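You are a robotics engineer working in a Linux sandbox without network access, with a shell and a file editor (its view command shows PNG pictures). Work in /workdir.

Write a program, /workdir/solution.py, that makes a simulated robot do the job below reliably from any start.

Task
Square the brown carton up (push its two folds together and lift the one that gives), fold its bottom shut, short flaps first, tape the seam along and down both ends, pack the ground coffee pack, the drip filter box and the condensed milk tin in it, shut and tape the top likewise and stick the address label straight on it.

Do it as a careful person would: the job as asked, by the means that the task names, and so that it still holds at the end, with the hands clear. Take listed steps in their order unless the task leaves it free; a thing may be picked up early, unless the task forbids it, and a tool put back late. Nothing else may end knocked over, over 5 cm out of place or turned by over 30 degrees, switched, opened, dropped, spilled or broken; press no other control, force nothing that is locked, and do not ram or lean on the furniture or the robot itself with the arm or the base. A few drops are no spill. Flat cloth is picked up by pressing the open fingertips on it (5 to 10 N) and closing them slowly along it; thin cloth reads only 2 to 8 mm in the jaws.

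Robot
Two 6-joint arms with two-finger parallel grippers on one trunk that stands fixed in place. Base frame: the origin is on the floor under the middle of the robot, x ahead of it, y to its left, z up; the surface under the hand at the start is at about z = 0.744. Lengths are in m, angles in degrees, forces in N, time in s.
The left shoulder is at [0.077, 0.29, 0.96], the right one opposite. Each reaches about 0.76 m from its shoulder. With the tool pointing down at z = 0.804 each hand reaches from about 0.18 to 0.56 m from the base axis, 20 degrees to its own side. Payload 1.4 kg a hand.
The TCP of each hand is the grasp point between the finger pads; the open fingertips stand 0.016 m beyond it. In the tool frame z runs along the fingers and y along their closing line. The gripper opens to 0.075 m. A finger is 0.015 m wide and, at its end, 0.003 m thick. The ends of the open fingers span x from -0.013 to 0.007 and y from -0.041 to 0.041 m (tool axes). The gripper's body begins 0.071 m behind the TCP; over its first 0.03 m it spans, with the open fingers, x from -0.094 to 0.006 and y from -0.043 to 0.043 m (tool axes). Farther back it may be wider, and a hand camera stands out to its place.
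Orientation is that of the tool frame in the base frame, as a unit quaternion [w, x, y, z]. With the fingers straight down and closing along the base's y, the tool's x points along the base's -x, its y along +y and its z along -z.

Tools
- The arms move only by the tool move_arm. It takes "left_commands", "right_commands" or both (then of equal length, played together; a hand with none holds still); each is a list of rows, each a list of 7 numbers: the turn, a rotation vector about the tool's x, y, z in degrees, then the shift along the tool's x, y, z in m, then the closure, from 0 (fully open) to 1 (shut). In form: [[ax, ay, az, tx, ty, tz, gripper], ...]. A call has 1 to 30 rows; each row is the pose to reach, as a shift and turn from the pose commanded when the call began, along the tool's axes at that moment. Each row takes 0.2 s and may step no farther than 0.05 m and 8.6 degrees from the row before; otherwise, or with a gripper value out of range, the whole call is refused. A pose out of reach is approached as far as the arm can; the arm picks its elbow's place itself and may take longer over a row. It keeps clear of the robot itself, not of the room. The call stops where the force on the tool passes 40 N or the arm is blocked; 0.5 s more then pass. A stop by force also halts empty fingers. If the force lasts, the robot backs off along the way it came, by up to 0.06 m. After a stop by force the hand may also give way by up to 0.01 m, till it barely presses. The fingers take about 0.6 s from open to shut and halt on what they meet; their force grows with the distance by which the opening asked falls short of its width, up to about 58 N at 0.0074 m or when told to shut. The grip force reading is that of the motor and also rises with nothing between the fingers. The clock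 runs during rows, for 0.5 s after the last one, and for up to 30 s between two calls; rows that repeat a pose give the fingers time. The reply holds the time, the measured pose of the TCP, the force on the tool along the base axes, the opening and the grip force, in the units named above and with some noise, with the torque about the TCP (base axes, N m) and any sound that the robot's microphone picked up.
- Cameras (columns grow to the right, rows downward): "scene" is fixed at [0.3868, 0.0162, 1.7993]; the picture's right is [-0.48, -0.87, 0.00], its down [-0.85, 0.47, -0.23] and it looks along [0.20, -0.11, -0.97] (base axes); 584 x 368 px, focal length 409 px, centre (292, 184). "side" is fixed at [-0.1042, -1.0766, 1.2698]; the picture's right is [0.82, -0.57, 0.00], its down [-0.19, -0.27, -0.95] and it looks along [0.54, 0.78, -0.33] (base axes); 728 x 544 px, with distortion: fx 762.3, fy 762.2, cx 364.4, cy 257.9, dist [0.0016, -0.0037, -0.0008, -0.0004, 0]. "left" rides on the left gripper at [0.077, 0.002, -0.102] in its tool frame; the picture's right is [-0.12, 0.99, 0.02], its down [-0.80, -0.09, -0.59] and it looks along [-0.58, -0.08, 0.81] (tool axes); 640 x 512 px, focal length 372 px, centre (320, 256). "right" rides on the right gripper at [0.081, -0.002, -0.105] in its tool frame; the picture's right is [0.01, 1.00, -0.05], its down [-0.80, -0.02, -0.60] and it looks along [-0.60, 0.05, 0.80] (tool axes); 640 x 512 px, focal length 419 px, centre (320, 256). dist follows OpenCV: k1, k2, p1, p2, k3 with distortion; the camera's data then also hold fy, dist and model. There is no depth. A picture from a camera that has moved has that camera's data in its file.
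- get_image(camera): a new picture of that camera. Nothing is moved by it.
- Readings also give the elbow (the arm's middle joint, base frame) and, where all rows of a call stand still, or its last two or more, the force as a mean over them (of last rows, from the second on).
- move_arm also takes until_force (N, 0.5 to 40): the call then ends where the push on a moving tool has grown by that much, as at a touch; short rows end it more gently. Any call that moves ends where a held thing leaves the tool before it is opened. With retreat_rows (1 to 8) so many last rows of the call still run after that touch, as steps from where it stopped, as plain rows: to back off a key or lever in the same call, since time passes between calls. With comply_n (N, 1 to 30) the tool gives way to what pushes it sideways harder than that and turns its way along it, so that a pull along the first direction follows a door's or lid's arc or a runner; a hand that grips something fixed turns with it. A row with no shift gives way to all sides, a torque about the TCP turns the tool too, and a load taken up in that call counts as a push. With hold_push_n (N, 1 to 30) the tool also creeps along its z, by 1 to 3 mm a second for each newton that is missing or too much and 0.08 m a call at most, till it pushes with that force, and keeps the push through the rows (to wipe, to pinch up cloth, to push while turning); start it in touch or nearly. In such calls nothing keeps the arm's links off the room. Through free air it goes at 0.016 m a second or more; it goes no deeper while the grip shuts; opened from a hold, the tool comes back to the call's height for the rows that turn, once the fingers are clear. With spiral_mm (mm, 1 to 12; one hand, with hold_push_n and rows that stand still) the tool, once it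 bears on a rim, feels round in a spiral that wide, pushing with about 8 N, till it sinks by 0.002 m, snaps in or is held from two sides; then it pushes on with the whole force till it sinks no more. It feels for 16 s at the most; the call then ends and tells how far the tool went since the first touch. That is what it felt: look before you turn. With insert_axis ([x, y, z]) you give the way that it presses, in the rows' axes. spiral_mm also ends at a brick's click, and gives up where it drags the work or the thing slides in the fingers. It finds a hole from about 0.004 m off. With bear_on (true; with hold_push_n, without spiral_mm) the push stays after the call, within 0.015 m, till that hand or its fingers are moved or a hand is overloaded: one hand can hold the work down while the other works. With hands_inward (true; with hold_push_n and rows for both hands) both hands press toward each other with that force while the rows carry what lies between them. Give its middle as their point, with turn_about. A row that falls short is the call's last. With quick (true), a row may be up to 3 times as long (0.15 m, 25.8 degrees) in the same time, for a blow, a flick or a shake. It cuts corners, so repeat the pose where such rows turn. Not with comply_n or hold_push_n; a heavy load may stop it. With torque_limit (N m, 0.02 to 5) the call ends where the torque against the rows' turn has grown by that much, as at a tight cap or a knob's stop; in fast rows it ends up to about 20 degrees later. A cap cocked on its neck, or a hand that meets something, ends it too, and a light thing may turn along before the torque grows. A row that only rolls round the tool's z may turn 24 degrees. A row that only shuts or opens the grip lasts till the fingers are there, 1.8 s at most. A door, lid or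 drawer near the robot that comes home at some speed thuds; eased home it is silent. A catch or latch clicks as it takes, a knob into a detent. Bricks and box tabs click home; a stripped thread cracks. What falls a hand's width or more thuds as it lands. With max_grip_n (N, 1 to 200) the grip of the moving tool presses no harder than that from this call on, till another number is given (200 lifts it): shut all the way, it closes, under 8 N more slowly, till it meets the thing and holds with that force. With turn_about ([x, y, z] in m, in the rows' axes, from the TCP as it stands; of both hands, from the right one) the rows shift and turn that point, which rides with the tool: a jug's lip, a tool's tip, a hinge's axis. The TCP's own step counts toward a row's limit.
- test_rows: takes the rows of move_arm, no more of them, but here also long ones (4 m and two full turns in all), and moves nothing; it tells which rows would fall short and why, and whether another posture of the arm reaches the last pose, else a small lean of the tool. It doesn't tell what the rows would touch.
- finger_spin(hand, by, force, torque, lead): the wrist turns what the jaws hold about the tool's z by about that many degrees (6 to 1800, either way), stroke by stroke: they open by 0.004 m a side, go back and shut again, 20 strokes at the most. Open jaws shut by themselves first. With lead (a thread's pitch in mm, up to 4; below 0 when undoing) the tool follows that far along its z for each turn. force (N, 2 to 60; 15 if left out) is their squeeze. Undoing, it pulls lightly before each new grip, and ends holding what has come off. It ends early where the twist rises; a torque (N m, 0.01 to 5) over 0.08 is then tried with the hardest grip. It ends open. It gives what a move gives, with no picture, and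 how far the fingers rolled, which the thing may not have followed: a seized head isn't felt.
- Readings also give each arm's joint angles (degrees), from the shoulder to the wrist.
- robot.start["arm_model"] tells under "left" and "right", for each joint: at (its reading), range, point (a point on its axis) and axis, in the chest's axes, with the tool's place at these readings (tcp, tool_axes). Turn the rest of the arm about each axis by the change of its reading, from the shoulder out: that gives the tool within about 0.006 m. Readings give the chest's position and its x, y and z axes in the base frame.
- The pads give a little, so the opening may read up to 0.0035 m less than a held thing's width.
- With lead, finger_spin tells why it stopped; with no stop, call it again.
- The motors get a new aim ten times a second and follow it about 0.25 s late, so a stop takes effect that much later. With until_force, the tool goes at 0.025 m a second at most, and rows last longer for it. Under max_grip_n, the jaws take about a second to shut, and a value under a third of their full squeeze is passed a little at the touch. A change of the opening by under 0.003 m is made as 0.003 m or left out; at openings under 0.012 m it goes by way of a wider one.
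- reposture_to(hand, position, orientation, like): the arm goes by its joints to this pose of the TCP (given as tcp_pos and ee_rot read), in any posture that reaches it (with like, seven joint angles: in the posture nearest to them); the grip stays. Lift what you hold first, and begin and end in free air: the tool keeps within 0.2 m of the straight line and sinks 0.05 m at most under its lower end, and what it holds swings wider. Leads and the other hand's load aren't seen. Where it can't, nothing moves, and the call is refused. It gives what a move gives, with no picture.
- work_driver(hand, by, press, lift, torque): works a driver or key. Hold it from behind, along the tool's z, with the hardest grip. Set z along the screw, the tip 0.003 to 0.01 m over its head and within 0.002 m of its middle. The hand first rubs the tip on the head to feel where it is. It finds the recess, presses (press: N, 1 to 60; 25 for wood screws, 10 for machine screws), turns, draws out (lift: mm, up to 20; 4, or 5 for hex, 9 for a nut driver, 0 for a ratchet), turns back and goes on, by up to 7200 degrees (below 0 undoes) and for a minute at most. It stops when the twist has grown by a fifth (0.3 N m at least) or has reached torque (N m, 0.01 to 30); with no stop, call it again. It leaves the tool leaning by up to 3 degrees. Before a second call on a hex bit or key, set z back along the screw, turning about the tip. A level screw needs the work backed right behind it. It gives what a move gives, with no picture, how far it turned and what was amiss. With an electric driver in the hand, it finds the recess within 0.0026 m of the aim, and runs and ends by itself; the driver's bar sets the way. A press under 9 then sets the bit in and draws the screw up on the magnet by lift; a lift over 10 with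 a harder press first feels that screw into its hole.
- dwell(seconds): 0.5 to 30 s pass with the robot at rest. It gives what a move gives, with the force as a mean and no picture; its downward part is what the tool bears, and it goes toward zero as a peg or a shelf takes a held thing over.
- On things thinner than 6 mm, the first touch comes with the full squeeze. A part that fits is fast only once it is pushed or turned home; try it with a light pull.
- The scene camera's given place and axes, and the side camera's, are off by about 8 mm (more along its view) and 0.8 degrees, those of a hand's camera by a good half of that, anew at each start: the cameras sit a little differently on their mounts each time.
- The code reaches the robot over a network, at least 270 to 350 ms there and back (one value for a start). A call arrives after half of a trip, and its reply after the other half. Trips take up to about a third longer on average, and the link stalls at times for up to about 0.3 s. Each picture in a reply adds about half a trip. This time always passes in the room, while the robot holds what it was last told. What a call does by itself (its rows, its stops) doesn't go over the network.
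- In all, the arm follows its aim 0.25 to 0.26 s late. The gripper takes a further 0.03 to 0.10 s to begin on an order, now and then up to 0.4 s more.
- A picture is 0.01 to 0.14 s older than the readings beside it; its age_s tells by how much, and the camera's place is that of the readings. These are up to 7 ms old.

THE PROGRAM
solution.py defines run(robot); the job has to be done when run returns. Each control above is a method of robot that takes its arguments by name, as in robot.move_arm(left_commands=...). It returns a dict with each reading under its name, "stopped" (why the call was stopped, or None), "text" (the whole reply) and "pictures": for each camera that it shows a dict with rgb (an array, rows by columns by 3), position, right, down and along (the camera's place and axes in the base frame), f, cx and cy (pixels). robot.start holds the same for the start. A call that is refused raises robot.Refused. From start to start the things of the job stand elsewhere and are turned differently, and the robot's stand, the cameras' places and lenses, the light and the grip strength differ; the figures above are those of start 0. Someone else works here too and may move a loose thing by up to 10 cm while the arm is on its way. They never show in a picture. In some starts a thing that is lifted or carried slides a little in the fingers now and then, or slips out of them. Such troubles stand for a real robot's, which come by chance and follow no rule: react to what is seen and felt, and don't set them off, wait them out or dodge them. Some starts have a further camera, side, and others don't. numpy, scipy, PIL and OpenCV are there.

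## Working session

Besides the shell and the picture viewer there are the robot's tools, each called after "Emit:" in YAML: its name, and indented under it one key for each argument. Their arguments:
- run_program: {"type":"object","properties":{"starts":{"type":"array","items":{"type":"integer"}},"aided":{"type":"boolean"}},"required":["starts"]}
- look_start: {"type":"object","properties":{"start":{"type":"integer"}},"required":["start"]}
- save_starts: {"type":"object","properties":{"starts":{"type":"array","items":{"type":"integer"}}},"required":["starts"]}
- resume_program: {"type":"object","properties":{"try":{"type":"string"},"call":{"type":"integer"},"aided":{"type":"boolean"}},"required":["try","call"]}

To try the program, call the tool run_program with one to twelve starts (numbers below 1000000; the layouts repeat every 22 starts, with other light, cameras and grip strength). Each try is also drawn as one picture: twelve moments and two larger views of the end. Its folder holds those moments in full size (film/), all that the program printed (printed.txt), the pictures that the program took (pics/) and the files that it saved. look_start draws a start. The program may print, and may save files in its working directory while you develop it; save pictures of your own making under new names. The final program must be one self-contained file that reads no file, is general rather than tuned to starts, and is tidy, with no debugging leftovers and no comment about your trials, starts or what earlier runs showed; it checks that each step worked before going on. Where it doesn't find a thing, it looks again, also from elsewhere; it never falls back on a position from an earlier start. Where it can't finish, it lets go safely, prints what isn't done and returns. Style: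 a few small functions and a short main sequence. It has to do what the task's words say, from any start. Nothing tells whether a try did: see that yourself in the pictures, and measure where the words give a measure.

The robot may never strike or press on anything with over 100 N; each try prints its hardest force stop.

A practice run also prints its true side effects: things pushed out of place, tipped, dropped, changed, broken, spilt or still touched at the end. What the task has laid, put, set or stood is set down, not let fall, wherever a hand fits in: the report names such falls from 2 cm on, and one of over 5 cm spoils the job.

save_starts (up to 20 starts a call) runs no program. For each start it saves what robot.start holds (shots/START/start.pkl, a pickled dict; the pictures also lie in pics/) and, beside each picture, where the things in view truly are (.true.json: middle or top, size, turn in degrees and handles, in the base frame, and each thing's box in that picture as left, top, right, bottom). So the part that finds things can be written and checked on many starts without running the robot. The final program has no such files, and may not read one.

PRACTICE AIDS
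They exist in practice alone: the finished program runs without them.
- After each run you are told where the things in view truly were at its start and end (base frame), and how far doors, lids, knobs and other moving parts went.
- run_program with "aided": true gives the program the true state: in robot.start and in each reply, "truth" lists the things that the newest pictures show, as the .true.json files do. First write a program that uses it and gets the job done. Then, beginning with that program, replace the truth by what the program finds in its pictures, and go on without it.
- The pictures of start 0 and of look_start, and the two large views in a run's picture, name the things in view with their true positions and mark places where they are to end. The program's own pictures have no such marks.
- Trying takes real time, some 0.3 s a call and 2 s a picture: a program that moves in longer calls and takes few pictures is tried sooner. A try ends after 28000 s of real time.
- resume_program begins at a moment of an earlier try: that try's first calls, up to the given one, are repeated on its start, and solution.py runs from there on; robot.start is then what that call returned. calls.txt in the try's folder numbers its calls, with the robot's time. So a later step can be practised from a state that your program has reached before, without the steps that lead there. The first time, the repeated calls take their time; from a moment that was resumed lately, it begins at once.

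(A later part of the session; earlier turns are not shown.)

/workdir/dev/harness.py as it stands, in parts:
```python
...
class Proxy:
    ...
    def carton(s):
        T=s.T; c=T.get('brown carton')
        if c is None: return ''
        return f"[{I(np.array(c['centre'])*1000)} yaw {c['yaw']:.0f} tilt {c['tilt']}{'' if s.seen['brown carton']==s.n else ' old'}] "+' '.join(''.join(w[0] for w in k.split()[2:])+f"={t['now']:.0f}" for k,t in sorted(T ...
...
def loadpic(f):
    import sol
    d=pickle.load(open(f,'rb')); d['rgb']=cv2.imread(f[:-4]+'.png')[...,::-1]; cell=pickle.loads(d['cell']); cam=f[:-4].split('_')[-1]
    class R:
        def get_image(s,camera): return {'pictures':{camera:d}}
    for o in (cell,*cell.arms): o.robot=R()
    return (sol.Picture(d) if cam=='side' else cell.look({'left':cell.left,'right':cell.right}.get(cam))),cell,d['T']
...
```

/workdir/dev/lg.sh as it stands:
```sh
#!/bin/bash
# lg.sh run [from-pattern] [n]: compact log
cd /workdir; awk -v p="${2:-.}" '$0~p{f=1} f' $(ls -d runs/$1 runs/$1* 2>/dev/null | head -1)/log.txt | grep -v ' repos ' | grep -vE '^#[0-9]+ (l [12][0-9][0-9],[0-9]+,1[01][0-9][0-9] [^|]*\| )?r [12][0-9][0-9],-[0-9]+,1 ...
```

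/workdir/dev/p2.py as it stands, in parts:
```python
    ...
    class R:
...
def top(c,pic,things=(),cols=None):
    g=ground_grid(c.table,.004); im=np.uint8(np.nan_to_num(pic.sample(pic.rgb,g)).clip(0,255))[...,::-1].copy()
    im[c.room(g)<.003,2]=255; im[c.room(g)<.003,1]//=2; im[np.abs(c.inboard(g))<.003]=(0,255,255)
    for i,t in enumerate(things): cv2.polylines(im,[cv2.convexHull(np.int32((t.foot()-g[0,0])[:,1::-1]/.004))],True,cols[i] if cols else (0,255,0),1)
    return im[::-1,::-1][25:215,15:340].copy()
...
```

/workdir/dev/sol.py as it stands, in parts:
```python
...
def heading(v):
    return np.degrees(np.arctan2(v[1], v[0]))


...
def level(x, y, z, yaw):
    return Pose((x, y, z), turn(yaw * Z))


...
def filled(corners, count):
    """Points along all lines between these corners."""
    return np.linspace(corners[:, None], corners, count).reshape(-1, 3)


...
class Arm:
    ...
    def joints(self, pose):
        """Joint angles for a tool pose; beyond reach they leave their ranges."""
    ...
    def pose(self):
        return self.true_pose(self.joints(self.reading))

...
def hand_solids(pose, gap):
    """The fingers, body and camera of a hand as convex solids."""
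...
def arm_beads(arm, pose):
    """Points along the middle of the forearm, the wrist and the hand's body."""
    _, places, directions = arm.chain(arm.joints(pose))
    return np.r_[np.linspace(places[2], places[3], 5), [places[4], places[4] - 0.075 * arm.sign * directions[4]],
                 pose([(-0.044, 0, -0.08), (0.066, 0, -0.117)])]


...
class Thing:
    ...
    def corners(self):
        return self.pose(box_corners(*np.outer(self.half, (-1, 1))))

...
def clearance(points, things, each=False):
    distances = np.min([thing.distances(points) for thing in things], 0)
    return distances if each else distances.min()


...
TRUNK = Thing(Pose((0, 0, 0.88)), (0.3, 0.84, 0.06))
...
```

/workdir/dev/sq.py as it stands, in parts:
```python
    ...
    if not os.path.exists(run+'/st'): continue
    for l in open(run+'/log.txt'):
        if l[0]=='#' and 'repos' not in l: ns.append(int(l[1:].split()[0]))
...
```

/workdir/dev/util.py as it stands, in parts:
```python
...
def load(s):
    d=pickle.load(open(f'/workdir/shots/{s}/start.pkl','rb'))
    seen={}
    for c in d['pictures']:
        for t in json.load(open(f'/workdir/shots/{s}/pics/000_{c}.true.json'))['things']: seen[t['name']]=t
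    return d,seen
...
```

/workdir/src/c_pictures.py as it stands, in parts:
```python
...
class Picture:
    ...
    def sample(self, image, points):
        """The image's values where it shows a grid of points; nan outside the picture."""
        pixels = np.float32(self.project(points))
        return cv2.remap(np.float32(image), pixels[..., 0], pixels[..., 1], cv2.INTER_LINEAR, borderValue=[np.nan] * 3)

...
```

View /workdir/pics/m.png

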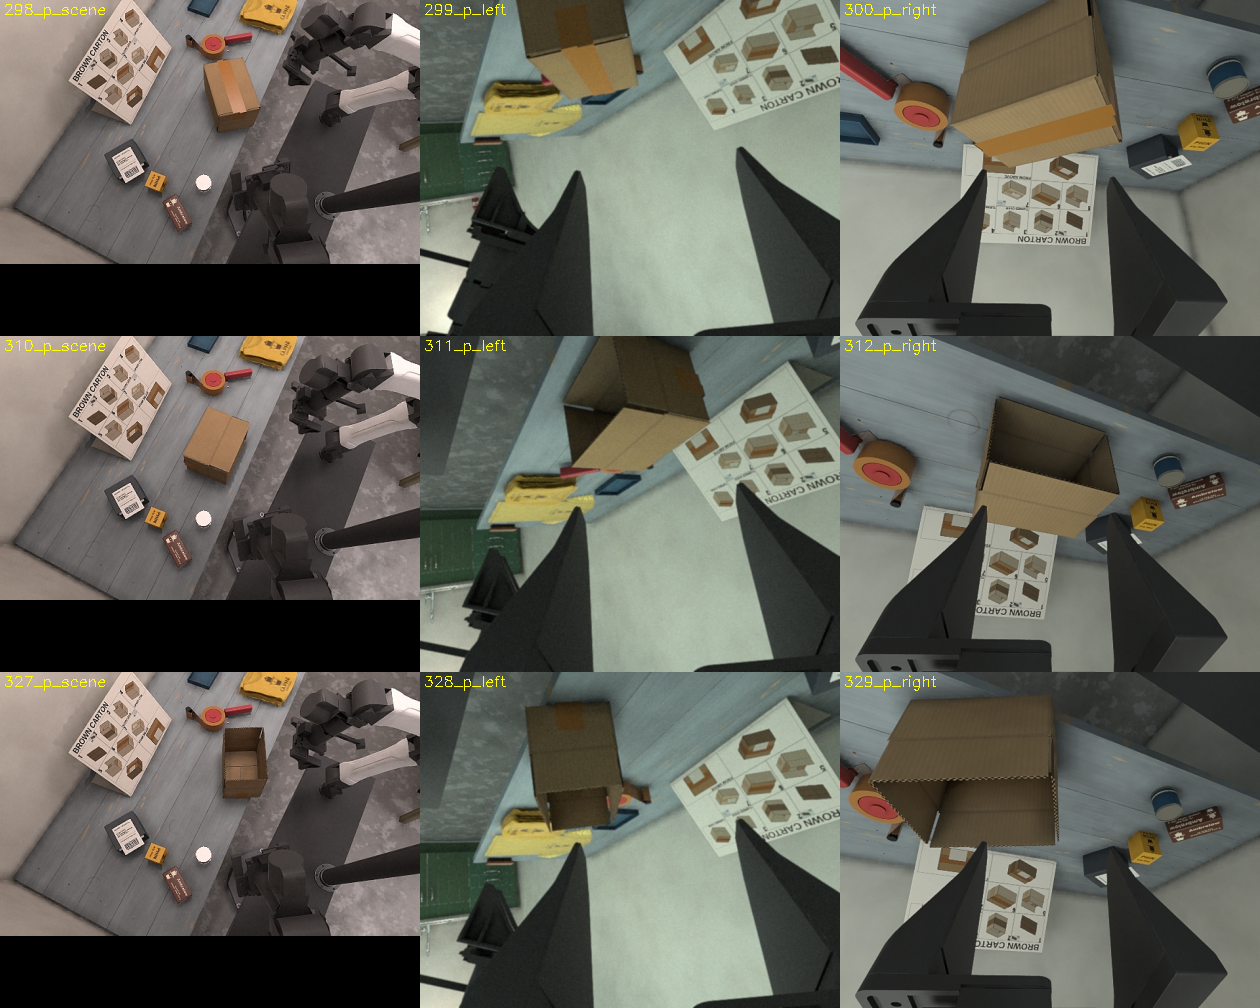

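```bash
cd /workdir && sed -n 1,60p src/c_pictures.py; cat dev/p2.py | head -20; cat > dev/st1.py <<'E'
from p2 import *
import re
for run in sorted(glob.glob('/workdir/runs/07[237]_*')):
    n=0; on=False; out=[]
    for l in open(run+'/log.txt'):
        if l[0]=='#': n=int(l[1:].split()[0])
        if l.startswith('MARK'):
            n=int(l.split()[2]); on=l.split()[1] in ('tube','bottom','lying')
        if on and 'SEEN carton' in l:
            fs=sum([glob.glob(f'{run}/{n+k:03d}_p_*.pkl') for k in (1,2,3,4)],[])[:3]
            L=[loadpic(f) for f in fs]
            c=pickle.loads(pickle.load(open(f"{run}/st/state_{int(fs[-1].split('/')[-1][:3])}.pkl",'rb'))['cell'])
            th=c.things['carton']; top=level(*th.pose.p[:2],th.corners()[:,2].max(),heading(c.carton.R[:,0]))
            g=top(np.mgrid[-0.08:0.081:0.02,-0.04:0.041:0.01,0:1].T[0]); r=[]
            for p,_,_ in L:
                s=np.nanmean(p.sample(np.where(p.hidden[...,None],np.nan,p.shades),g),1)
                r.append((100*np.nanmedian(s[:,2]),100*(np.nanmax(s[:,0])-np.nanmin(s[:,0]))))
            r=np.nan_to_num(r,nan=999)
            out.append(re.search(r'tilt (\d+)',l)[1]+('^' if c.carton.R[2,2]>.5 else 'v' if c.carton.R[2,2]<-.5 else '-')+' '+I(r[:,0])+'/'+I(r[:,1]))
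    if out: print(run[-10:].replace('_start',':'),' | '.join(out))
E
cd dev && OMP_NUM_THREADS=1 python3 st1.py 2>/dev/null
```

```text
# ---------------------------------------------------------------- pictures

class Picture:
    """A picture with its camera: `told` is the pose in its data, `pose` the corrected one."""

    def __init__(self, data):
        self.rgb = cv2.GaussianBlur(np.float32(data["rgb"]), (0, 0), 0.8) + 4
        R = Rotation.from_matrix(np.stack([data["right"], data["down"], data["along"]], 1)).as_matrix()
        self.told = self.pose = Pose(data["position"], R)
        self.f, self.centre = data["f"], np.array([data["cx"], data["cy"]]) - 0.5
        self.hidden = np.zeros(self.rgb.shape[:2], np.uint8)
        self.shades = np.log(self.rgb) @ np.float32([[1, -0.5, 0], [0, 1, 1], [-1, -0.5, 0]])  # warm, lime, light

    def project(self, points, pose=None):
        seen = (pose or self.pose).inverse()(points)
        return seen[..., :2] / np.maximum(seen[..., 2:], 0.02) * self.f + self.centre

    def rays(self, pixels):
        """Directions, in the camera's axes, through these pixels."""
        flat = (np.asarray(pixels) - self.centre) / self.f
        return np.concatenate([flat, np.ones_like(flat[..., :1])], -1)

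    def sample(self, image, points):
        """The image's values where it shows a grid of points; nan outside the picture."""
        pixels = np.float32(self.project(points))
        return cv2.remap(np.float32(image), pixels[..., 0], pixels[..., 1], cv2.INTER_LINEAR, borderValue=[np.nan] * 3)

    def cover(self, solids, grow=0):
        """Mask of what convex solids, each given by its corners, cover in the picture."""
        mask = np.zeros(self.rgb.shape[:2], np.uint8)
        for corners in solids:
            points = filled(corners, 9)
            points = points[self.pose.inverse()(points)[:, 2] > 0.02]
            if len(points):
                cv2.fillConvexPoly(mask, cv2.convexHull(np.int32(self.project(points).round())), 1)
        return cv2.dilate(mask, np.ones((2 * grow + 1,) * 2))

    def tints(self):
        """Warmth (red over blue) and greenness of each pixel, against the grey of the room."""
        warm, lime, _ = self.shades.transpose(2, 0, 1)
        grey = warm < np.percentile(warm, 10) + 0.25
        return warm - np.median(warm[grey]), lime - np.median(lime[grey])

    def cardness(self):
        """High on brown card, low on grey; nan on strong colours and behind the arms."""
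        warm, lime = self.tints()
        vivid = np.uint8((warm > 0.95) | (lime > 0.2) | (lime < -0.12))
        vivid = cv2.dilate(cv2.morphologyEx(vivid, cv2.MORPH_OPEN, np.ones((5, 5))), np.ones((7, 7)))
        return np.where(vivid | self.hidden, np.nan, self.rgb[..., 0] * (1 - np.exp(-warm)))


def find_edges(picture, image, points, along, outward, reach):
    """Pixels within `reach` of a model's edge points where the image falls most steeply outward."""
    at = picture.project(points)
    tangent = picture.project(points + 1e-3 * along) - at
    normal = np.c_[tangent[:, 1], -tangent[:, 0]] / np.linalg.norm(tangent, axis=1)[:, None]
    normal *= np.sign((normal * (picture.project(points + 1e-3 * outward) - at)).sum(1))[:, None]
    steps = np.arange(-reach, reach + 0.1, 0.5)
    lines = at[:, None] + normal[:, None] * steps[:, None]
    values = ndimage.map_coordinates(image, [lines[..., 1], lines[..., 0]], order=1, cval=np.nan)
from p1 import *
import warnings; warnings.simplefilter('ignore')
def layout(s):
    d,T=load(s)
    class R:
        start=d
        def get_image(s,camera): return {'pictures':{camera:d['pictures'][camera]}}
    c=Cell(R()); o,yaw=flat_truth(T); c.carton=level(*o,yaw); c.table=o[2]
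    c.tones[None]=tone_of([c.look()],c.carton); pic=c.look(); c.survey=lambda p:[pic]*3
    c.things['carton']=FLAT.at(c.carton); map_table(c); c.survey=lambda p:[pic]
    return c,T,pic
def top(c,pic,things=(),cols=None):
    g=ground_grid(c.table,.004); im=np.uint8(np.nan_to_num(pic.sample(pic.rgb,g)).clip(0,255))[...,::-1].copy()
    im[c.room(g)<.003,2]=255; im[c.room(g)<.003,1]//=2; im[np.abs(c.inboard(g))<.003]=(0,255,255)
    for i,t in enumerate(things): cv2.polylines(im,[cv2.convexHull(np.int32((t.foot()-g[0,0])[:,1::-1]/.004))],True,cols[i] if cols else (0,255,0),1)
    return im[::-1,::-1][25:215,15:340].copy()
def sheet(ims,n=6):
    ims=ims+[0*ims[0]]*(-len(ims)%n); cv2.imwrite('/workdir/pics/m.png',np.vstack([np.hstack(ims[i:i+n]) for i in range(0,len(ims),n)]))
if __name__=='__main__':
  ims=[]
072:0 0- 1,4,11/2,1,1 | 90^ -65,-73,-50/8,11,13 | 90v 32,-1,-9/19,37,62 | 180- 5,6,16/2,2,2 | 180- 4,5,6/2,2,2 | 90^ -43,-74,-49/3,6,11
072:1 0- -1,7,1/2,2,2 | 90^ -97,-93,-55/10,14,8 | 90v 20,6,-4/3,43,71 | 180- 5,3,2/2,1,2 | 180- 5,8,5/2,1,2 | 90^ -63,-75,-56/16,11,15
072:4 0- 0,0,6/2,2,2 | 90^ -97,-85,-44/27,22,11 | 90v 2,-2,11/36,46,70 | 180- 7,21,10/2,2,2 | 180- 7,11,12/2,1,2 | 90^ -52,-80,-48/3,9,13
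072:5 0- -2,-8,-5/2,2,1 | 90^ -100,-76,-44/44,9,10
072:8 0- -1,3,3/1,1,1 | 90- -45,-77,-56/10,3,1 | 90- -45,-85,-56/10,3,1 | 90^ -45,-87,-48/47,14,13 | 90v 12,-3,-6/19,39,97 | 180- 3,1,7/2,2,1 | 180- 3,1,8/2,2,1 | 88^ -26,-102,-53/3,15,18
073:0 0- 1,-2,-1/2,1,1 | 90^ -66,-75,-33/8,11,11 | 90v 33,-3,-8/19,38,62 | 180- 6,9,9/2,2,2 | 180- 6,-7,5/2,2,2 | 90^ -43,-79,-43/4,6,12
73:11 0- -1,1,7/2,1,2 | 90^ -90,-98,-47/5,16,1 | 90v 11,4,-7/10,39,64 | 90v 7,3,5/13,43,61 | 90v 7,-1,1/16,43,62 | 90v 5,0,0/24,42,62 | 90v 7,-4,7/15,42,62 | 180- 6,13,6/2,2,2 | 180- 6,13,10/2,2,2 | 180- 7,10,11/2,1,2 | 180- 7,12,12/2,2,2 | 180- 7,15,17/2,1,2 | 180- 8,16,4/2,1,2
73:12 0- -3,-6,7/1,1,1 | 90^ -58,-74,-26/5,11,3 | 90v 5,4,4/39,38,73 | 180- 7,11,11/3,2,2 | 180- 7,20,2/2,2,3 | 90^ -38,-51,-32/5,8,11
73:24 0- -8,-4,3/2,1,1 | 0- -12,-6,0/3,1,5 | 0- -12,-13,-2/3,2,5 | 0- -18,-12,-5/3,4,16 | 0- -18,-11,-12/3,4,16
73:29 0- 1,-3,8/1,2,1 | 90^ -90,-79,-51/26,16,11 | 90v 24,5,4/9,39,62 | 180- 4,1,-8/2,2,3 | 180- 5,12,9/3,2,3 | 90^ -60,-91,-46/17,23,14
73:31 0- -2,5,0/1,2,1 | 90^ -77,-81,-52/50,16,11 | 90v 4,11,-4/28,50,72 | 180- 5,7,14/2,2,2 | 180- 5,1,-1/2,2,2 | 90^ -29,-77,-45/10,9,14
73:32 0- 5,4,0/2,1,1 | 90^ -88,-84,-56/6,14,9
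073:5 0- -2,-8,5/2,2,1 | 90^ -96,-74,-42/43,10,11 | 90v 6,-10,5/17,36,70 | 180- 1,-3,10/3,2,2 | 180- 1,1,5/3,2,2 | 90^ -78,-71,-45/26,10,7
077:3 0- 1,5,-2/2,2,2 | 90^ -51,-88,-55/56,14,8 | 90v 11,14,0/19,35,62 | 180- 8,4,6/2,2,2 | 180- 8,15,10/2,2,2 | 90^ -42,-74,-45/22,5,13
77:51 0- -6,-7,-5/2,2,2 | 90^ -48,-92,-62/62,24,11 | 90v 17,13,-8/19,45,69 | 180- -1,10,2/3,1,1 | 180^ -1,-3,4/2,11,2
77:59 0- -9,-17,-1/2,3,1 | 90^ -89,-101,-51/3,15,8 | 90v 4,-4,-11/8,43,66 | 180- -3,2,1/2,2,2 | 180- -3,-1,-2/2,3,2 | 90- -66,-102,-62/3,8,14 | 90^ -71,-77,-50/14,12,10
77:60 0- 1,-2,3/2,1,1 | 90^ -110,-96,-48/52,12,7
77:61 0- 1,0,-2/1,1,2 | 90^ -43,-97,-41/41,15,13 | 90v 17,7,-12/8,42,84 | 180- 5,2,8/2,2,2 | 180^ 5,7,13/1,3,2
77:62 0- -4,-4,5/2,2,2 | 90^ -73,-98,-51/42,18,12 | 90v 6,4,-12/13,41,64 | 180- 0,2,7/2,2,1 | 180- 0,6,9/2,2,1 | 90^ -64,-94,-51/20,5,13
77:63 0- -3,-6,-3/2,1,2 | 90^ -91,-95,-65/6,17,6 | 90v 6,0,1/19,43,57 | 180- 3,3,2/2,2,2 | 180- 3,4,7/2,2,2 | 90^ -67,-80,-55/3,13,13
```

```bash
cd /workdir && grep -n "def rep" -A14 dev/exp.py; for s in 51 62 63; do echo == $s; W=150 dev/lg.sh 077_start$s 'MARK shut_bottom' 36 | sed -n '4,36p'; done
```

```text
95:def rep(p,c):
96-    from harness import I
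97-    G=c.right.pose@c.held.inverse(); g=p.T['red tape gun']; B=c.carton
98-    return f"roller {I(B.inverse()(G.p)*1000)} axis {I(G.R[:,2]@B.R*57)} lean {np.degrees(np.arctan2(*(G.R[:,0]@B.R*[1,0,-1])[::2])):.0f} gun err {I((g['centre']-G([-0.141,0.05,0]))@B.R*1000)}"
== 51
  SEEN red ta 592,-569 32  q=0.86 err 4,1/1 old
#242 r 534,-621,869 d=-3,4,-1/0 F=0,0,2 g=75
#244 r 535,-625,811 d=0,-1,1/0 F=-5,6,0 g=75
#245 r 536,-625,810 d=-1,-2,1/0 F=-6,5,0 g=75
  CLOSE 5,4 1 q=0.72
#247 r 558,-608,767 d=0,0,0/0 F=-6,4,2 g=75
#248 r 559,-609,766 d=2,-1,-1/1 F=4,-6,3 g=22
#249 r 559,-609,766 d=2,-1,-1/1 F=5,-6,2 g=22
#250 r 561,-610,1014 d=3,-1,8/1 F=0,1,-6 g=22
#251 l 400,-171,928 d=28,-25,38/11 F=-2,6,22 g=52
#252 r 553,-350,1186 d=-1,0,5/1 F=5,-3,1 g=22
#253 r 517,-312,1053 d=-4,1,0/1 F=5,-2,-2 g=22
#255 r 490,-281,1133 d=1,-2,6/2 F=2,-1,-3 g=22
#256 r 472,-263,1124 d=7,-2,15/5 F=2,-1,0 g=22 rip
  NOTE roller [ 66. -12.   2.]
#257 r 460,-245,1123 d=7,0,19/5 F=3,0,3 g=22 rip
   j [362,-269,872 yaw -49 tilt 90] btf=-7 lw=89
      roller 30,-4,2 axis 0,-57,1 lean 6 gun err -8,3,12
#259 l 437,-118,956 d=4,0,-1/1 F=-6,3,0 g=0 rip
#260 l 434,-120,923 d=8,-20,43/13 F=0,0,20 g=0
#261 r 329,-94,1096 d=11,-4,23/6 F=1,-1,3 g=22 rip, rip, rip
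#262 r 281,-42,1073 d=5,-9,12/6 F=2,-2,1 g=22 rip
   l [369,-263,872 yaw -49 tilt 90] btf=3 lw=89
      roller -88,-6,8 axis -1,-57,1 lean 53 gun err -16,5,7
#264 r 267,-24,1036 d=-4,14,4/6 F=-6,6,0 g=22 rip
#265 r 268,-23,996 d=-4,15,7/6 F=-6,4,1 g=22 rip
#266 r 290,-46,1020 d=2,0,5/1 F=1,0,-6 g=22
#267 r 280,-33,1172 d=2,2,7/1 F=-1,-2,-8 g=22 snap
   o [371,-262,872 yaw -49 tilt 90] btf=4 lw=89
      roller -181,8,58 axis 0,-57,-1 lean 25 gun err -16,2,8
#269 l 475,-89,971 d=4,-3,4/2 F=-6,2,0 g=0
#270 l 233,291,1110 d=0,-2,1/0 F=0,0,2 g=0
#271 r 556,-353,1178 d=1,-1,6/2 F=-4,2,-9 g=22
== 62
  SEEN red ta 532,-575 32  q=0.86 err 5,5/2 old
#245 r 475,-629,862 d=-2,1,2/1 F=0,1,1 g=75
#246 r 475,-631,802 d=-3,0,1/1 F=-1,1,2 g=75
#247 r 479,-632,802 d=0,-2,3/1 F=-5,6,1 g=75
#248 r 476,-629,798 d=-1,0,-1/1 F=6,-6,-1 g=75
  CLOSE 11,-2 1 q=0.77
#250 r 502,-620,760 d=0,-2,1/0 F=-6,6,4 g=75
#251 r 503,-621,759 d=2,-3,0/1 F=3,-7,4 g=22
#252 r 503,-621,759 d=2,-3,0/1 F=3,-6,4 g=22
#253 r 504,-619,1004 d=3,-1,7/2 F=3,-2,-5 g=22
#254 l 396,-170,919 d=25,-29,41/12 F=-2,5,22 g=53
#255 r 550,-348,1179 d=0,1,6/1 F=5,-3,0 g=22
#256 r 512,-309,1045 d=-5,1,0/1 F=4,-2,-3 g=22
#258 r 486,-278,1126 d=2,-2,8/2 F=4,-2,-3 g=22
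#259 r 468,-260,1118 d=9,-3,18/5 F=2,-2,-1 g=22 rip
  NOTE roller [ 67. -12.   4.]
#260 r 457,-242,1117 d=9,0,20/6 F=3,-2,2 g=22
   j [375,-277,857 yaw -49 tilt 90] btf=-5 lw=87
      roller 31,-3,3 axis 0,-57,1 lean 6 gun err 11,2,7
#262 l 437,-113,949 d=4,1,1/2 F=-6,4,-1 g=0 rip
#263 l 433,-117,915 d=11,-24,47/14 F=-1,1,19 g=0
#264 r 325,-88,1089 d=8,-2,23/6 F=0,-1,3 g=22 rip, rip, rip
#265 r 278,-37,1067 d=4,-9,13/5 F=1,-1,2 g=22 rip
   l [381,-271,857 yaw -48 tilt 90] btf=2 lw=87
      roller -91,-6,9 axis 0,-57,1 lean 53 gun err 3,4,-1
#267 r 264,-18,1026 d=-4,14,2/6 F=-4,7,-4 g=22
#268 r 265,-18,988 d=-2,14,6/7 F=-8,6,1 g=22
#269 r 285,-40,1012 d=0,0,5/1 F=-1,0,-8 g=22
#270 r 278,-29,1163 d=2,0,4/1 F=-2,-2,-8 g=22 snap
   o [385,-276,857 yaw -47 tilt 90] btf=1 lw=87
      roller -180,6,57 axis 0,-57,-1 lean 25 gun err 2,1,0
#272 l 473,-82,960 d=2,0,2/1 F=-7,3,-2 g=0
#273 l 221,307,1114 d=1,1,2/1 F=0,0,2 g=0
== 63
  SEEN red ta 610,-477 43  q=0.83 err -2,1/1 old
#250 r 562,-541,864 d=-4,0,1/0 F=-1,1,2 g=75
#252 r 565,-543,800 d=-1,-2,-2/1 F=-6,5,1 g=75
#253 r 564,-541,798 d=-2,-1,-6/1 F=7,-6,-2 g=75
#254 r 566,-542,805 d=-2,-1,-2/1 F=-6,5,0 g=75
  CLOSE -4,-7 1 q=0.74
#256 r 573,-531,764 d=-1,-1,1/0 F=-6,4,1 g=75
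#257 r 573,-533,763 d=0,-3,0/1 F=1,-2,1 g=22
#258 r 573,-533,763 d=0,-3,0/1 F=1,-1,1 g=22
#259 r 577,-528,1009 d=2,2,7/1 F=-5,4,-5 g=22
#260 l 402,-176,921 d=25,-26,32/10 F=-3,4,23 g=52
#261 r 548,-356,1181 d=-1,1,6/1 F=4,-3,1 g=22
#262 r 511,-319,1049 d=-6,0,1/1 F=5,-2,-4 g=22
#264 r 487,-284,1129 d=2,0,9/2 F=4,-2,-1 g=22 rip
#265 r 474,-268,1128 d=13,-3,26/8 F=2,-2,3 g=22 rip
  NOTE roller [77. -3. 12.]
#266 r 457,-248,1128 d=8,1,20/6 F=4,-2,3 g=22 rip, rip
   j [362,-268,860 yaw -49 tilt 90] btf=-2 lw=88
      roller 29,-2,12 axis 0,-57,0 lean 6 gun err -8,-3,-2
#268 l 441,-121,949 d=3,-1,-1/2 F=-6,3,0 g=0
#269 l 445,-125,916 d=12,-24,40/13 F=-1,-1,18 g=0
#270 r 330,-95,1100 d=10,-4,25/6 F=0,-1,4 g=22 rip, rip, rip, rip
#271 r 281,-36,1075 d=7,-11,12/7 F=1,-3,1 g=22 rip, rip
   l [365,-266,860 yaw -49 tilt 90] lw=88
      roller -94,-6,15 axis -1,-57,1 lean 53 gun err -9,-7,-6
#273 r 266,-16,1035 d=-4,15,4/7 F=-5,5,-2 g=22 rip
#274 r 267,-19,996 d=-2,13,6/6 F=-6,4,0 g=22 rip
#275 r 287,-40,1022 d=1,0,6/1 F=0,2,-5 g=22
#276 r 280,-31,1176 d=1,0,8/2 F=-1,-2,-7 g=22 snap
   o [374,-272,860 yaw -47 tilt 90] lw=88
      roller -186,6,67 axis 0,-57,-2 lean 25 gun err -14,-11,-10
#278 l 479,-92,962 d=3,-4,2/2 F=-6,2,0 g=0
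#279 l 235,290,1127 d=0,-2,1/0 F=0,0,2 g=0
```

```bash
cd /workdir && python3 - <<'E'
import pickle,glob
for s in (51,62):
  for f in sorted(glob.glob(f'runs/077_start{s}/2[56]*_[jl]_*.pkl')):
    d=pickle.load(open(f,'rb')); print(f,d['T']['red tape gun'])
print(list(d['T']))
E
grep -h gauge runs/077_start{51,62,63,59,60}/log.txt; W=150 dev/lg.sh 077_start60 'MARK inverted' 200 | awk '/^   e /{f=1} f' | head -64; ls runs/077_start60 | grep -E '_[a-oq-z]_.*png' | tr '\n' ' '
```

```text
runs/077_start51/258_j_side.pkl {'name': 'red tape gun', 'centre': [0.467, -0.259, 1.081], 'size': [0.307, 0.125, 0.058], 'yaw': -18.0, 'tilt': 93, 'foot_top_z': [0.922, 1.241], 'handles': [[0.447, -0.243, 1.173]]}
runs/077_start51/263_l_side.pkl {'name': 'red tape gun', 'centre': [0.306, -0.074, 1.061], 'size': [0.307, 0.125, 0.058], 'yaw': -46.0, 'tilt': 91, 'foot_top_z': [0.919, 1.204], 'handles': [[0.247, -0.012, 1.104]]}
runs/077_start62/261_j_side.pkl {'name': 'red tape gun', 'centre': [0.477, -0.27, 1.068], 'size': [0.307, 0.125, 0.058], 'yaw': -6.0, 'tilt': 95, 'foot_top_z': [0.907, 1.229], 'handles': [[0.453, -0.256, 1.159]]}
runs/077_start62/266_l_side.pkl {'name': 'red tape gun', 'centre': [0.317, -0.082, 1.046], 'size': [0.307, 0.125, 0.058], 'yaw': -43.0, 'tilt': 93, 'foot_top_z': [0.904, 1.189], 'handles': [[0.255, -0.022, 1.088]]}
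['brown carton', 'ground coffee pack', 'brown carton inside', 'drip filter box', 'condensed milk tin', 'address label', 'brown carton left bottom flap', 'brown carton front bottom flap', 'brown carton left wall', 'brown carton back bottom flap', 'brown carton right bottom flap', 'brown carton back wall', 'brown carton left top flap', 'brown carton right wall', 'brown carton front top flap', 'brown carton back top flap', 'label feeder', 'brown carton right top flap', 'red tape gun', 'folded yellow t-shirt', 'blue tray']
gauge 3,-3,-3
gauge -11,13,3
gauge 7,-2,1
gauge -2,-3,-3
gauge -3,-5,-2
   e [379,-219,862 yaw -70 tilt 90] bbf=82 ftf=1 lbf=89 lw=88
#201 l 450,-91,957 d=1,0,3/1 F=1,0,1 g=3
#202 l 447,-92,954 d=-1,-2,1/1 F=-1,1,-1 g=38
#203 l 417,-42,965 d=-2,-2,-2/0 F=2,-2,0 g=38
  SEEN carton 444,-200 -70 0 q=0.81 err 0,-2,2/0 [377,-222,861 yaw -70 tilt 90] bbf=40 lbf=84 lw=88 rbf=88
#208 l 317,-78,981 d=-4,3,-6/2 F=0,0,2 g=52
#210 l 341,-133,968 d=0,1,0/0 F=-2,4,0 g=52
#211 l 341,-134,968 d=1,1,0/1 F=-2,3,0 g=3
#212 l 308,-186,968 d=-1,0,1/0 F=-1,4,0 g=3
  SEEN carton 424,-211 -50 0 q=0.91 err -4,-3,1/-2 [375,-258,861 yaw -48 tilt 90] bbf=38 lbf=84 lw=88 rbf=88
#216 l 349,-147,919 d=3,-1,14/4 F=0,1,3 g=3
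#217 r 431,-278,949 d=-1,0,-1/1 F=-1,0,1 g=0
#218 l 349,-149,922 d=1,-1,2/1 F=2,-3,0 g=3 | r 432,-278,932 d=0,3,6/1 F=-2,-1,11 g=0
#219 l 348,-149,923 d=0,-1,3/1 F=1,-1,-4 g=12
#220 l 329,-104,920 d=-1,0,-3/0 F=1,-2,-3 g=12
#221 l 403,-168,1005 d=2,-5,4/1 F=-4,4,-2 g=75
#223 l 390,-171,927 d=-1,0,2/1 F=-1,0,2 g=53
#224 l 385,-168,912 d=16,-28,33/10 F=-1,4,24 g=52
#225 r 434,-278,1013 d=2,0,0/1 F=1,1,-1 g=0
   h [387,-267,861 yaw -56 tilt 90] bbf=34 ftf=2 lw=89
MARK shut_bottom 226
  SEEN carton 446,-227 -56 0 q=0.96 err -3,-1,2/0 [387,-267,861 yaw -56 tilt 90] bbf=34 ftf=2 lw=89
  NOTE press [-71. -17.  -9.]
  SEEN red ta 578,-503 42  q=0.81 err -4,0/1 old
#233 r 533,-567,860 d=-1,0,2/0 F=-3,3,0 g=75
#234 r 533,-567,799 d=-1,0,1/1 F=-1,-1,2 g=75
  CLOSE 1,-1 0 q=0.74
#236 r 546,-557,756 d=0,-1,0/0 F=-6,5,1 g=75
#237 r 546,-556,753 d=0,0,-3/1 F=6,-6,0 g=22
#238 r 546,-556,753 d=0,0,-3/1 F=5,-4,0 g=22
#239 r 548,-556,1001 d=2,-1,5/1 F=3,-3,-3 g=22
#240 l 401,-177,910 d=6,-23,32/8 F=-5,7,24 g=52
#241 r 521,-335,1043 d=-5,0,-1/1 F=5,-3,-3 g=22
#243 r 499,-298,1125 d=2,-1,8/2 F=3,-1,-2 g=22
#244 r 489,-280,1124 d=13,-3,26/7 F=1,-1,0 g=22
  NOTE roller [78. -3. 11.]
#245 r 475,-259,1124 d=9,-1,22/6 F=3,-1,3 g=22
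   j [396,-272,861 yaw -57 tilt 90] bbf=33 btf=2 ftf=-2 lw=89
      roller 32,-2,11 axis 0,-57,1 lean 6 gun err -4,7,4
#247 l 466,-134,948 d=3,-2,2/1 F=-6,3,-2 g=0
#248 l 458,-130,905 d=-1,-18,37/11 F=1,0,19 g=0
#249 r 363,-92,1094 d=7,-5,22/6 F=1,0,4 g=22
#250 r 317,-21,1064 d=1,-3,6/2 F=0,-3,-5 g=22
   l [411,-261,861 yaw -67 tilt 90] bbf=33 btf=1 fbf=52 lbf=113 lw=89 rbf=86
      roller -113,-2,-3 axis 0,-57,1 lean 49 gun err -10,5,0
#252 r 310,-13,1031 d=-1,9,3/4 F=-3,6,-3 g=22 the left forearm leant on something, up to 6 N
#253 r 309,-12,992 d=-1,10,7/4 F=-3,3,0 g=22
#254 r 327,-32,1018 d=1,1,6/1 F=0,1,-7 g=22
#255 r 320,-23,1171 d=0,1,6/1 F=-2,-2,-8 g=22
   o [411,-261,861 yaw -67 tilt 90] bbf=33 btf=1 fbf=51 lbf=113 lw=89 rbf=86
      roller -185,5,65 axis 0,-57,-1 lean 25 gun err -14,2,-1
#257 l 506,-104,954 d=2,0,-1/0 F=-5,3,-1 g=0
#258 l 234,291,1105 d=0,0,0/0 F=0,0,1 g=0
#259 r 553,-378,1179 d=0,-2,7/2 F=-4,2,-8 g=22
#260 r 552,-376,1180 d=-2,0,8/2 F=-4,2,-8 g=22
#261 r 543,-551,1001 d=2,1,9/2 F=-7,6,-7 g=22
#262 r 545,-553,787 d=4,-1,9/1 F=-7,5,-4 g=22
#263 r 545,-553,760 d=4,-1,7/1 F=-4,2,-2 g=22
#264 r 542,-553,754 d=1,-1,0/1 F=-1,0,2 g=75
#265 r 529,-563,914 d=1,-1,-2/1 F=2,-2,-2 g=75
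  SEEN carton 480,-201 -76 0 q=0.94 err 1,0,2/-1 [408,-216,861 yaw -75 tilt 90] bbf=33 fbf=50 lbf=88 lw=89 rbf=86
#271 r 466,-389,980 d=-2,1,0/0 F=0,1,2 g=75
#273 r 468,-390,1019 d=0,0,-2/1 F=1,-1,-1 g=75
  NOTE tape [ -1.  -0. -10.  -9.  -3.  -5. -12. -14. -15.  -1.  -2.  -2.  -5.  -1.   0.]
136_q_side.png 192_c_side.png 200_e_side.png 226_h_side.png 246_j_side.png 251_l_side.png 256_o_side.png 301_j_side.png 363_j_side.png 
```

```bash
cd /workdir && cat dev/ed.py; cat dev/tr.py; W=170 dev/lg.sh 077_start56 'MARK room' 8; W=170 dev/lg.sh 077_start57 'MARK cleared' 5; grep -n "def arm_beads" -B28 -A12 src/c_pictures.py src/d_calibrate.py | cut -d- -f3- | tail -45; W=150 dev/lg.sh 077_start3 'MARK tin' 200 | awk '/^   e /{f=1} f' | head -22
```

```text
import glob
def _f(f): return glob.glob('/workdir/src/'+f[0]+'_*.py')[0]
def sub(f,a,b,n=1):
    f=_f(f); s=open(f).read(); assert a in s,(f,a); open(f,'w').write(s.replace(a,b) if n==0 else s.replace(a,b,n))
def cut(f,a,b,new):
    f=_f(f); s=open(f).read(); i=s.index(a); j=s.index(b,i) if b else len(s); open(f,'w').write(s[:i]+new+s[j:])
# tr.py run pat : fingertips in the true carton frame
from exp import *
from p1 import *
from exp import flap
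def fc(pose,gap,box,each=False,**ang):
    P=np.concatenate([panel(flap(box,k,a),0.216 if k in('front','back') else 0.138,0.076,0.003) for k,a in ang.items()])
    local=pose.inverse()(P); d=[round(1000*(local@f[:,:3].T+f[:,3]).max(1).min()) for f in hand_faces(round(gap,3))]
    return d if each else min(d)
if __name__=='__main__':
  run=sorted(glob.glob(f'/workdir/runs/{sys.argv[1]}*'))[0]; g=pickle.load(open(run+'/st/state_end.pkl','rb'))['gauge']; print('gauge',I(g*1000))
  for f in sorted(glob.glob(f'{run}/{sys.argv[2]}_s[ic]*.pkl')):
    pic,c,T=loadpic(f); t=T['brown carton']; up=t['centre'][2]<.84; e='top' if up else 'bottom'
    box=true_box(p=type('P',(),dict(T=T)),c=c,depth=SHORT if up else LONG)+g*[1,1,0]
    A={k:T.get(f'brown carton {k if not up else dict(front="back",back="front").get(k,k)} {e} flap',{}).get('now',0) for k in HINGE}
    print(f[-14:-4],'box off',I(c.carton.inverse()(box.p)*1000),I(A.values()))
    for a in c.arms:
        if np.linalg.norm(a.pose.p-box.p)<.16: print('   ',a.side[0],*[I(box.inverse()(a.pose(POINT+s*(a.gap/2+.002)*Y))*1000) for s in ((1,-1) if a.gap>.02 else (0,))],{k[0]:(min(d),int(np.argmin(d))) for k in A for d in [fc(a.pose,a.gap,box,1,**{k:A[k]})] if min(d)<12})
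MARK room 180
  SEEN carton 341,-50 -115 3 q=0.44 err 12,70,2/-1 [398,-60,739 yaw -114 tilt 0] lw=2
  SEEN carton 392,-61 -113 0 q=0.98 err 1,1,-57/1 [398,-60,739 yaw -114 tilt 0] lw=2
#189 l 438,59,785 d=-3,-1,1/1 F=-1,-1,1 g=0 | r 270,-319,786 d=-6,3,3/2 F=0,-1,1 g=0
  CLOSE 1,1 1 q=0.98
#192 l 441,58,761 d=-2,-12,25/4 F=-2,-1,2 g=0 | r 275,-321,763 d=-1,5,14/2 F=-1,0,2 g=0 right OOR: row 4 (row 4: the arm would meet the robot's body; short by 0.003 m and
  NOTE STOPPED square_up a pose was out of reach
#193 r 282,-309,773 d=6,12,10/5 F=0,0,15 g=74
MARK cleared 142
  SEEN carton 290,-193 -116 0 q=0.98 err 2,1,-56/0 [291,-195,737 yaw -116 tilt 0] lw=2
#147 l 342,-120,791 d=-4,2,0/1 F=0,1,2 g=0 | r 208,-360,816 d=-1,3,20/1 F=-1,1,1 g=0 right OOR: row 20 (row 20: the arm would meet the robot's body; short by 0.021 m and 
  NOTE STOPPED drag_flat a pose was out of reach
#148 r 212,-360,816 d=4,0,0/1 F=2,-2,-1 g=75
    values = ndimage.map_coordinates(image, [lines[..., 1], lines[..., 0]], order=1, cval=np.nan)
    fall = np.nan_to_num(values[:, :-2] - values[:, 2:])
    best = np.clip(fall.argmax(1), 1, fall.shape[1] - 2)
    before, peak, after = (fall[np.arange(len(at)), best + k] for k in (-1, 0, 1))
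    found = (peak > 3) & (before > 0) & (after > 0) & (peak >= np.maximum(before, after))
    offset = steps[best + 1] + 0.25 * (before - after) / np.minimum(before - 2 * peak + after, -1e-6)
    return found, (at + normal * offset[:, None])[found], normal[found]


def hand_solids(pose, gap):
    """The fingers, body and camera of a hand as convex solids."""
    half = gap / 2
    finger = np.r_[box_corners((-0.013, 0.007), (half, half + 0.004), (TIP,)),
                   box_corners((-0.075, 0.007), (half, half + 0.034), (-0.071,))]
    return [pose(part) for part in (finger, finger * [1, -1, 1],
                                    box_corners((-0.094, 0.007), (-0.05, 0.05), (-0.071, -0.1)),
                                    box_corners((-0.08, -0.008), (-0.036, 0.036), (-0.1, -0.2)),
                                    box_corners((-0.02, 0.08), (-0.009, 0.009), (-0.11, -0.132)),
                                    box_corners((0.07, 0.105), (-0.016, 0.016), (-0.098, -0.135)))]


def arm_solids(arm):
    _, places, directions = arm.chain(arm.joints(arm.pose))
    places[5] -= 0.075 * arm.sign * directions[4]  # the wrist's motor stands out
    cube = box_corners(*[(-0.04, 0.04)] * 3)
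    return hand_solids(arm.pose, arm.gap) + [np.r_[a + cube, b + cube] for a, b in zip(places[1:], places[2:])]


src/c_pictures.py:88:def arm_beads(arm, pose):
    """Points along the middle of the forearm, the wrist and the hand's body."""
    _, places, directions = arm.chain(arm.joints(pose))
    return np.r_[np.linspace(places[2], places[3], 5), [places[4], places[4] - 0.075 * arm.sign * directions[4]],
                 pose([(-0.044, 0, -0.08), (0.066, 0, -0.117)])]


def ground_grid(z, step=0.003):
    """Points of the level plane at height z over the whole workplace."""
    x, y = np.meshgrid(np.arange(0.0, 0.95, step), np.arange(-0.9, 0.55, step), indexing="ij")
    return np.stack([x, y, np.full_like(x, z)], -1)


   e [531,-240,801 yaw -67 tilt 90] ftf=82 ltf=89 rtf=89
#546 l 457,-171,895 d=3,0,8/2 F=1,0,0 g=2
#547 l 453,-171,887 d=-1,-1,0/1 F=1,0,-3 g=38
#548 l 424,-121,897 d=0,-2,-4/1 F=2,-2,-2 g=38
  SEEN carton 461,-271 -66 -1 q=0.83 err -1,1,2/1 [531,-241,801 yaw -67 tilt 90] ftf=39 ltf=86 rtf=85
#553 l 327,-158,917 d=-3,1,-3/2 F=0,0,2 g=53
#555 l 353,-212,904 d=-1,1,3/1 F=-2,4,1 g=53
#556 l 353,-212,903 d=-1,0,1/1 F=-1,3,1 g=2
#557 l 315,-220,904 d=4,0,3/1 F=2,0,0 g=2
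  SEEN carton 437,-248 -51 0 q=0.86 err -1,0,0/0 [497,-199,803 yaw -51 tilt 90] ftf=38 ltf=86 rtf=85
#561 l 361,-184,855 d=1,0,18/4 F=0,1,6 g=2
#562 r 442,-316,885 d=-2,-1,2/1 F=0,0,2 g=0
#563 l 360,-186,858 d=-1,0,3/1 F=2,-1,0 g=2 | r 443,-316,865 d=-1,2,4/1 F=2,-1,9 g=0
#564 l 360,-186,860 d=-2,0,5/2 F=0,0,0 g=12
#565 l 344,-141,857 d=1,0,-1/0 F=1,-2,-4 g=12
#566 l 423,-199,938 d=-1,1,5/2 F=-2,4,0 g=75
#568 l 402,-212,864 d=-2,-4,5/2 F=-3,0,4 g=53
#569 l 391,-212,845 d=11,-42,43/13 F=-2,4,22 g=53
#570 r 449,-316,946 d=4,-1,-1/1 F=1,0,-2 g=0
   h [506,-151,801 yaw -49 tilt 90] btf=46 ftf=38 ltf=86 rtf=87
MARK shut_top 571
  SEEN carton 448,-203 -48 -1 q=0.93 err 0,0,2/1 [506,-151,801 yaw -49 tilt 90] btf=45 ftf=38 ltf=86 rtf=87
```

```bash
cd /workdir/dev && cat dry2.py | head -70; cat > b1.py <<'E'
from p2 import *
for run,n in (('077_start56',192),('077_start56',211),('077_start57',147),('077_start57',199)):
    c=pickle.loads(pickle.load(open(f'/workdir/runs/{run}/st/state_{n}.pkl','rb'))['cell']); a=c.right
    print(run,I(a.reading.p*1000),I(a.pose.p*1000),I(a.joints(a.reading)),[round(1000*clearance(filled(s,7),[TRUNK])) for s in hand_solids(a.reading,a.gap)],I(1000*clearance(arm_beads(a,a.reading),[TRUNK],each=True)))
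E
OMP_NUM_THREADS=1 python3 b1.py
```

```text
"""whole job on an ideal robot and world; prints the worst margins by step"""
from p2 import *
import sol; from exp import balls,gapb
REC=[]
def fmove(ways,speed=.18,spin=36,**o):
    import traceback
    fn=[f for f in traceback.extract_stack() if f.filename.endswith('sol.py') and f.name not in('go','fly','settle','lift','jaws')][-1]
    for row in plan_rows(ways,.18,36):
        for a in ways:
            a.aim,a.grip=row[a]; a.wanted=np.clip(a.solve(a.aim),JOINT_LOW,JOINT_HIGH); a.reading=a.command=a.chain(a.wanted)[0]; a.gap=.003 if fn.name=='pinch' else .055
        REC.append((f'{fn.name}:{fn.lineno}',{x:x.aim for x in a.pair},list(ways)))
    return 'rip'
sol.move=fmove; sol.expect_unmoved=lambda *a:None; sol.span=lambda c:.355; sol.is_taped_=sol.is_taped
class FP:
    pose=Pose(); hidden=0; shades=np.zeros((2,2,3)); cover=lambda *a:0
    def sample(s,im,P): return np.array([0,1,1,0.])[:,None]+0*P[...,0]
sol.Cell.look=lambda *a:FP()
W={}
sol.match=lambda pics,shape,g,*a:(g[0][0],(),W.get('q',1))
def fcarton(c,shape,*g,least=0):
    c.survey(c.carton.p)
    if W.pop('no',0): return False
    if g: c.carton=g[0]
    k=shape()[0][1]; c.things['carton']=Thing(c.carton@Pose((k.min(0)+k.max(0))/2),np.ptp(k,axis=0)); return True
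sol.find_carton=fcarton
def seen(c,k,f): c.survey(c.things[k].pose.p); return f(c.things[k])
sol.find_goods=lambda c,n:seen(c,n,lambda t:t); sol.find_gun=lambda c:seen(c,'gun',lambda t:t.pose@GUN.pose.inverse()); sol.find_label=lambda c:seen(c,'feeder',lambda t:t.pose@FEEDER.pose.inverse())
f=lambda p:I([*p.p[:2]*1000,heading(p.R[:,0])])
def wrapf(name,after):
    o=getattr(sol,name)
    def g(*a): r=o(*a); after(r,*a); return r
    g.__name__=name; setattr(sol,name,g)
OUT=[]
def a1(r,c,st): c.things['gun']=GUN.at(c.stations[st])
wrapf('bring_gun',a1)
def a2(r,c,n,w): W['shift']=r; OUT.append(n[:4]+(':NONE' if not r[0] else ':'+r[0].side[0]+f(r[2])))
wrapf('plan_shift',a2)
def a3(r,c,n,w):
    if r: c.things[n].pose=W['shift'][2]
wrapf('shift_goods',a3)
def a4(r,c,g): c.carton=g
wrapf('drag_flat',a4)
wrapf('plan_squaring',lambda r,c:OUT.append(f'flat {f(r[0])} m{r[1]:.2f}'))
wrapf('plan_gun_rest',lambda r,*a:OUT.append(f'rest {f(GUN.at(r[0]).pose)} m{r[1]:.2f}'))
wrapf('slide',lambda r,c,g,y,*a:y or OUT.append('slide '+f(g)))
sol.NOTE=lambda k,*a:OUT.append(f'{k} {a[-1]:.2f}') if k in('raising','label grip') and a[-1]<.3 else k=='STOPPED' and OUT.append(f'STOP {a}')
def worst(c):
    w={}
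    def up(k,v,lim,at):
        if v<lim: w[k]=min(w.get(k,(9e9,)),(round(v),at))
    for at,poses,moving in REC:
        B={a:balls(a,a.chain(np.clip(a.joints(p),JOINT_LOW,JOINT_HIGH))[0]) for a,p in poses.items()}
        up('arms',gapb(*B.values())*1000,-8,at)
        for a in moving:
            q=a.joints(poses[a]); m=np.minimum(q-JOINT_LOW,JOINT_HIGH-q); up(f'{a.side[0]}q{m.argmin()}',m.min(),-1,at)
            for k,t,lim in [('trunk',TRUNK,-14)]+[('wall' if t.half[0]>.5 else 'leaf',t,-8) for t in c.fixtures[1:]]+[('feed',c.things['feeder'],-12)]: up(a.side[0]+k,(t.distances(B[a][8:-2,:3])-B[a][8:-2,3]).min()*1000,lim,at)
    REC.clear(); return ' '.join(f'{k}{v}@{at}' for k,(v,at) in w.items())
def go(s):
    c,T,pic=pickle.load(open('/workdir/dev/lay.pkl','rb'))[s]; OUT.clear(); t=time.time()
    c.fixtures.append(WALL.at(c.edge@Pose([.61,.65,.64,.67,.65,.65,.58,.72,.7,.68,.54,.63,.55,.63,.68,.62,.65,.59,.65,.59,.65,.61][s%22]*Y-.01*Y)))
    for n,(_,step,*args) in list(zip(NAMES,sol.job()))[1:]:
      try:
        if n=='tube': W['no']=1; step(c,*args); c.carton=c.carton@Pose(-.04*X)@LYING
        elif n in('inverted','upright'): step(c,*args); c.carton=c.stations[args[0]]+args[1]*Z
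        elif n=='lying': step(c); c.carton=c.stations['tip']@Pose(.024*Y)@LYING
        elif n=='label': W['q']=0; step(c); W['q']=1
        else: insist(step,c,*args)
      except Failed as e: OUT.append(f'FAILED {e}')
      w=worst(c)
      if w: OUT.append(f'[{n}: {w}]')
077_start56 280,-320,759 275,-321,763 -24,25,139,18,64,-2 [115, 109, 93, 94, 31, 5] 291,243,201,172,162,144,213,159,50
077_start56 280,-319,761 276,-320,765 -24,24,140,17,64,-1 [114, 107, 91, 92, 30, 4] 293,243,201,171,160,141,210,158,49
077_start57 212,-363,814 208,-360,816 -27,-2,147,42,72,-81 [27, 55, 13, 34, 25, 20] 314,272,230,194,171,109,161,84,37
077_start57 215,-363,808 211,-360,810 -26,0,147,40,71,-81 [30, 58, 16, 36, 28, 21] 314,271,228,191,168,107,162,87,39
```

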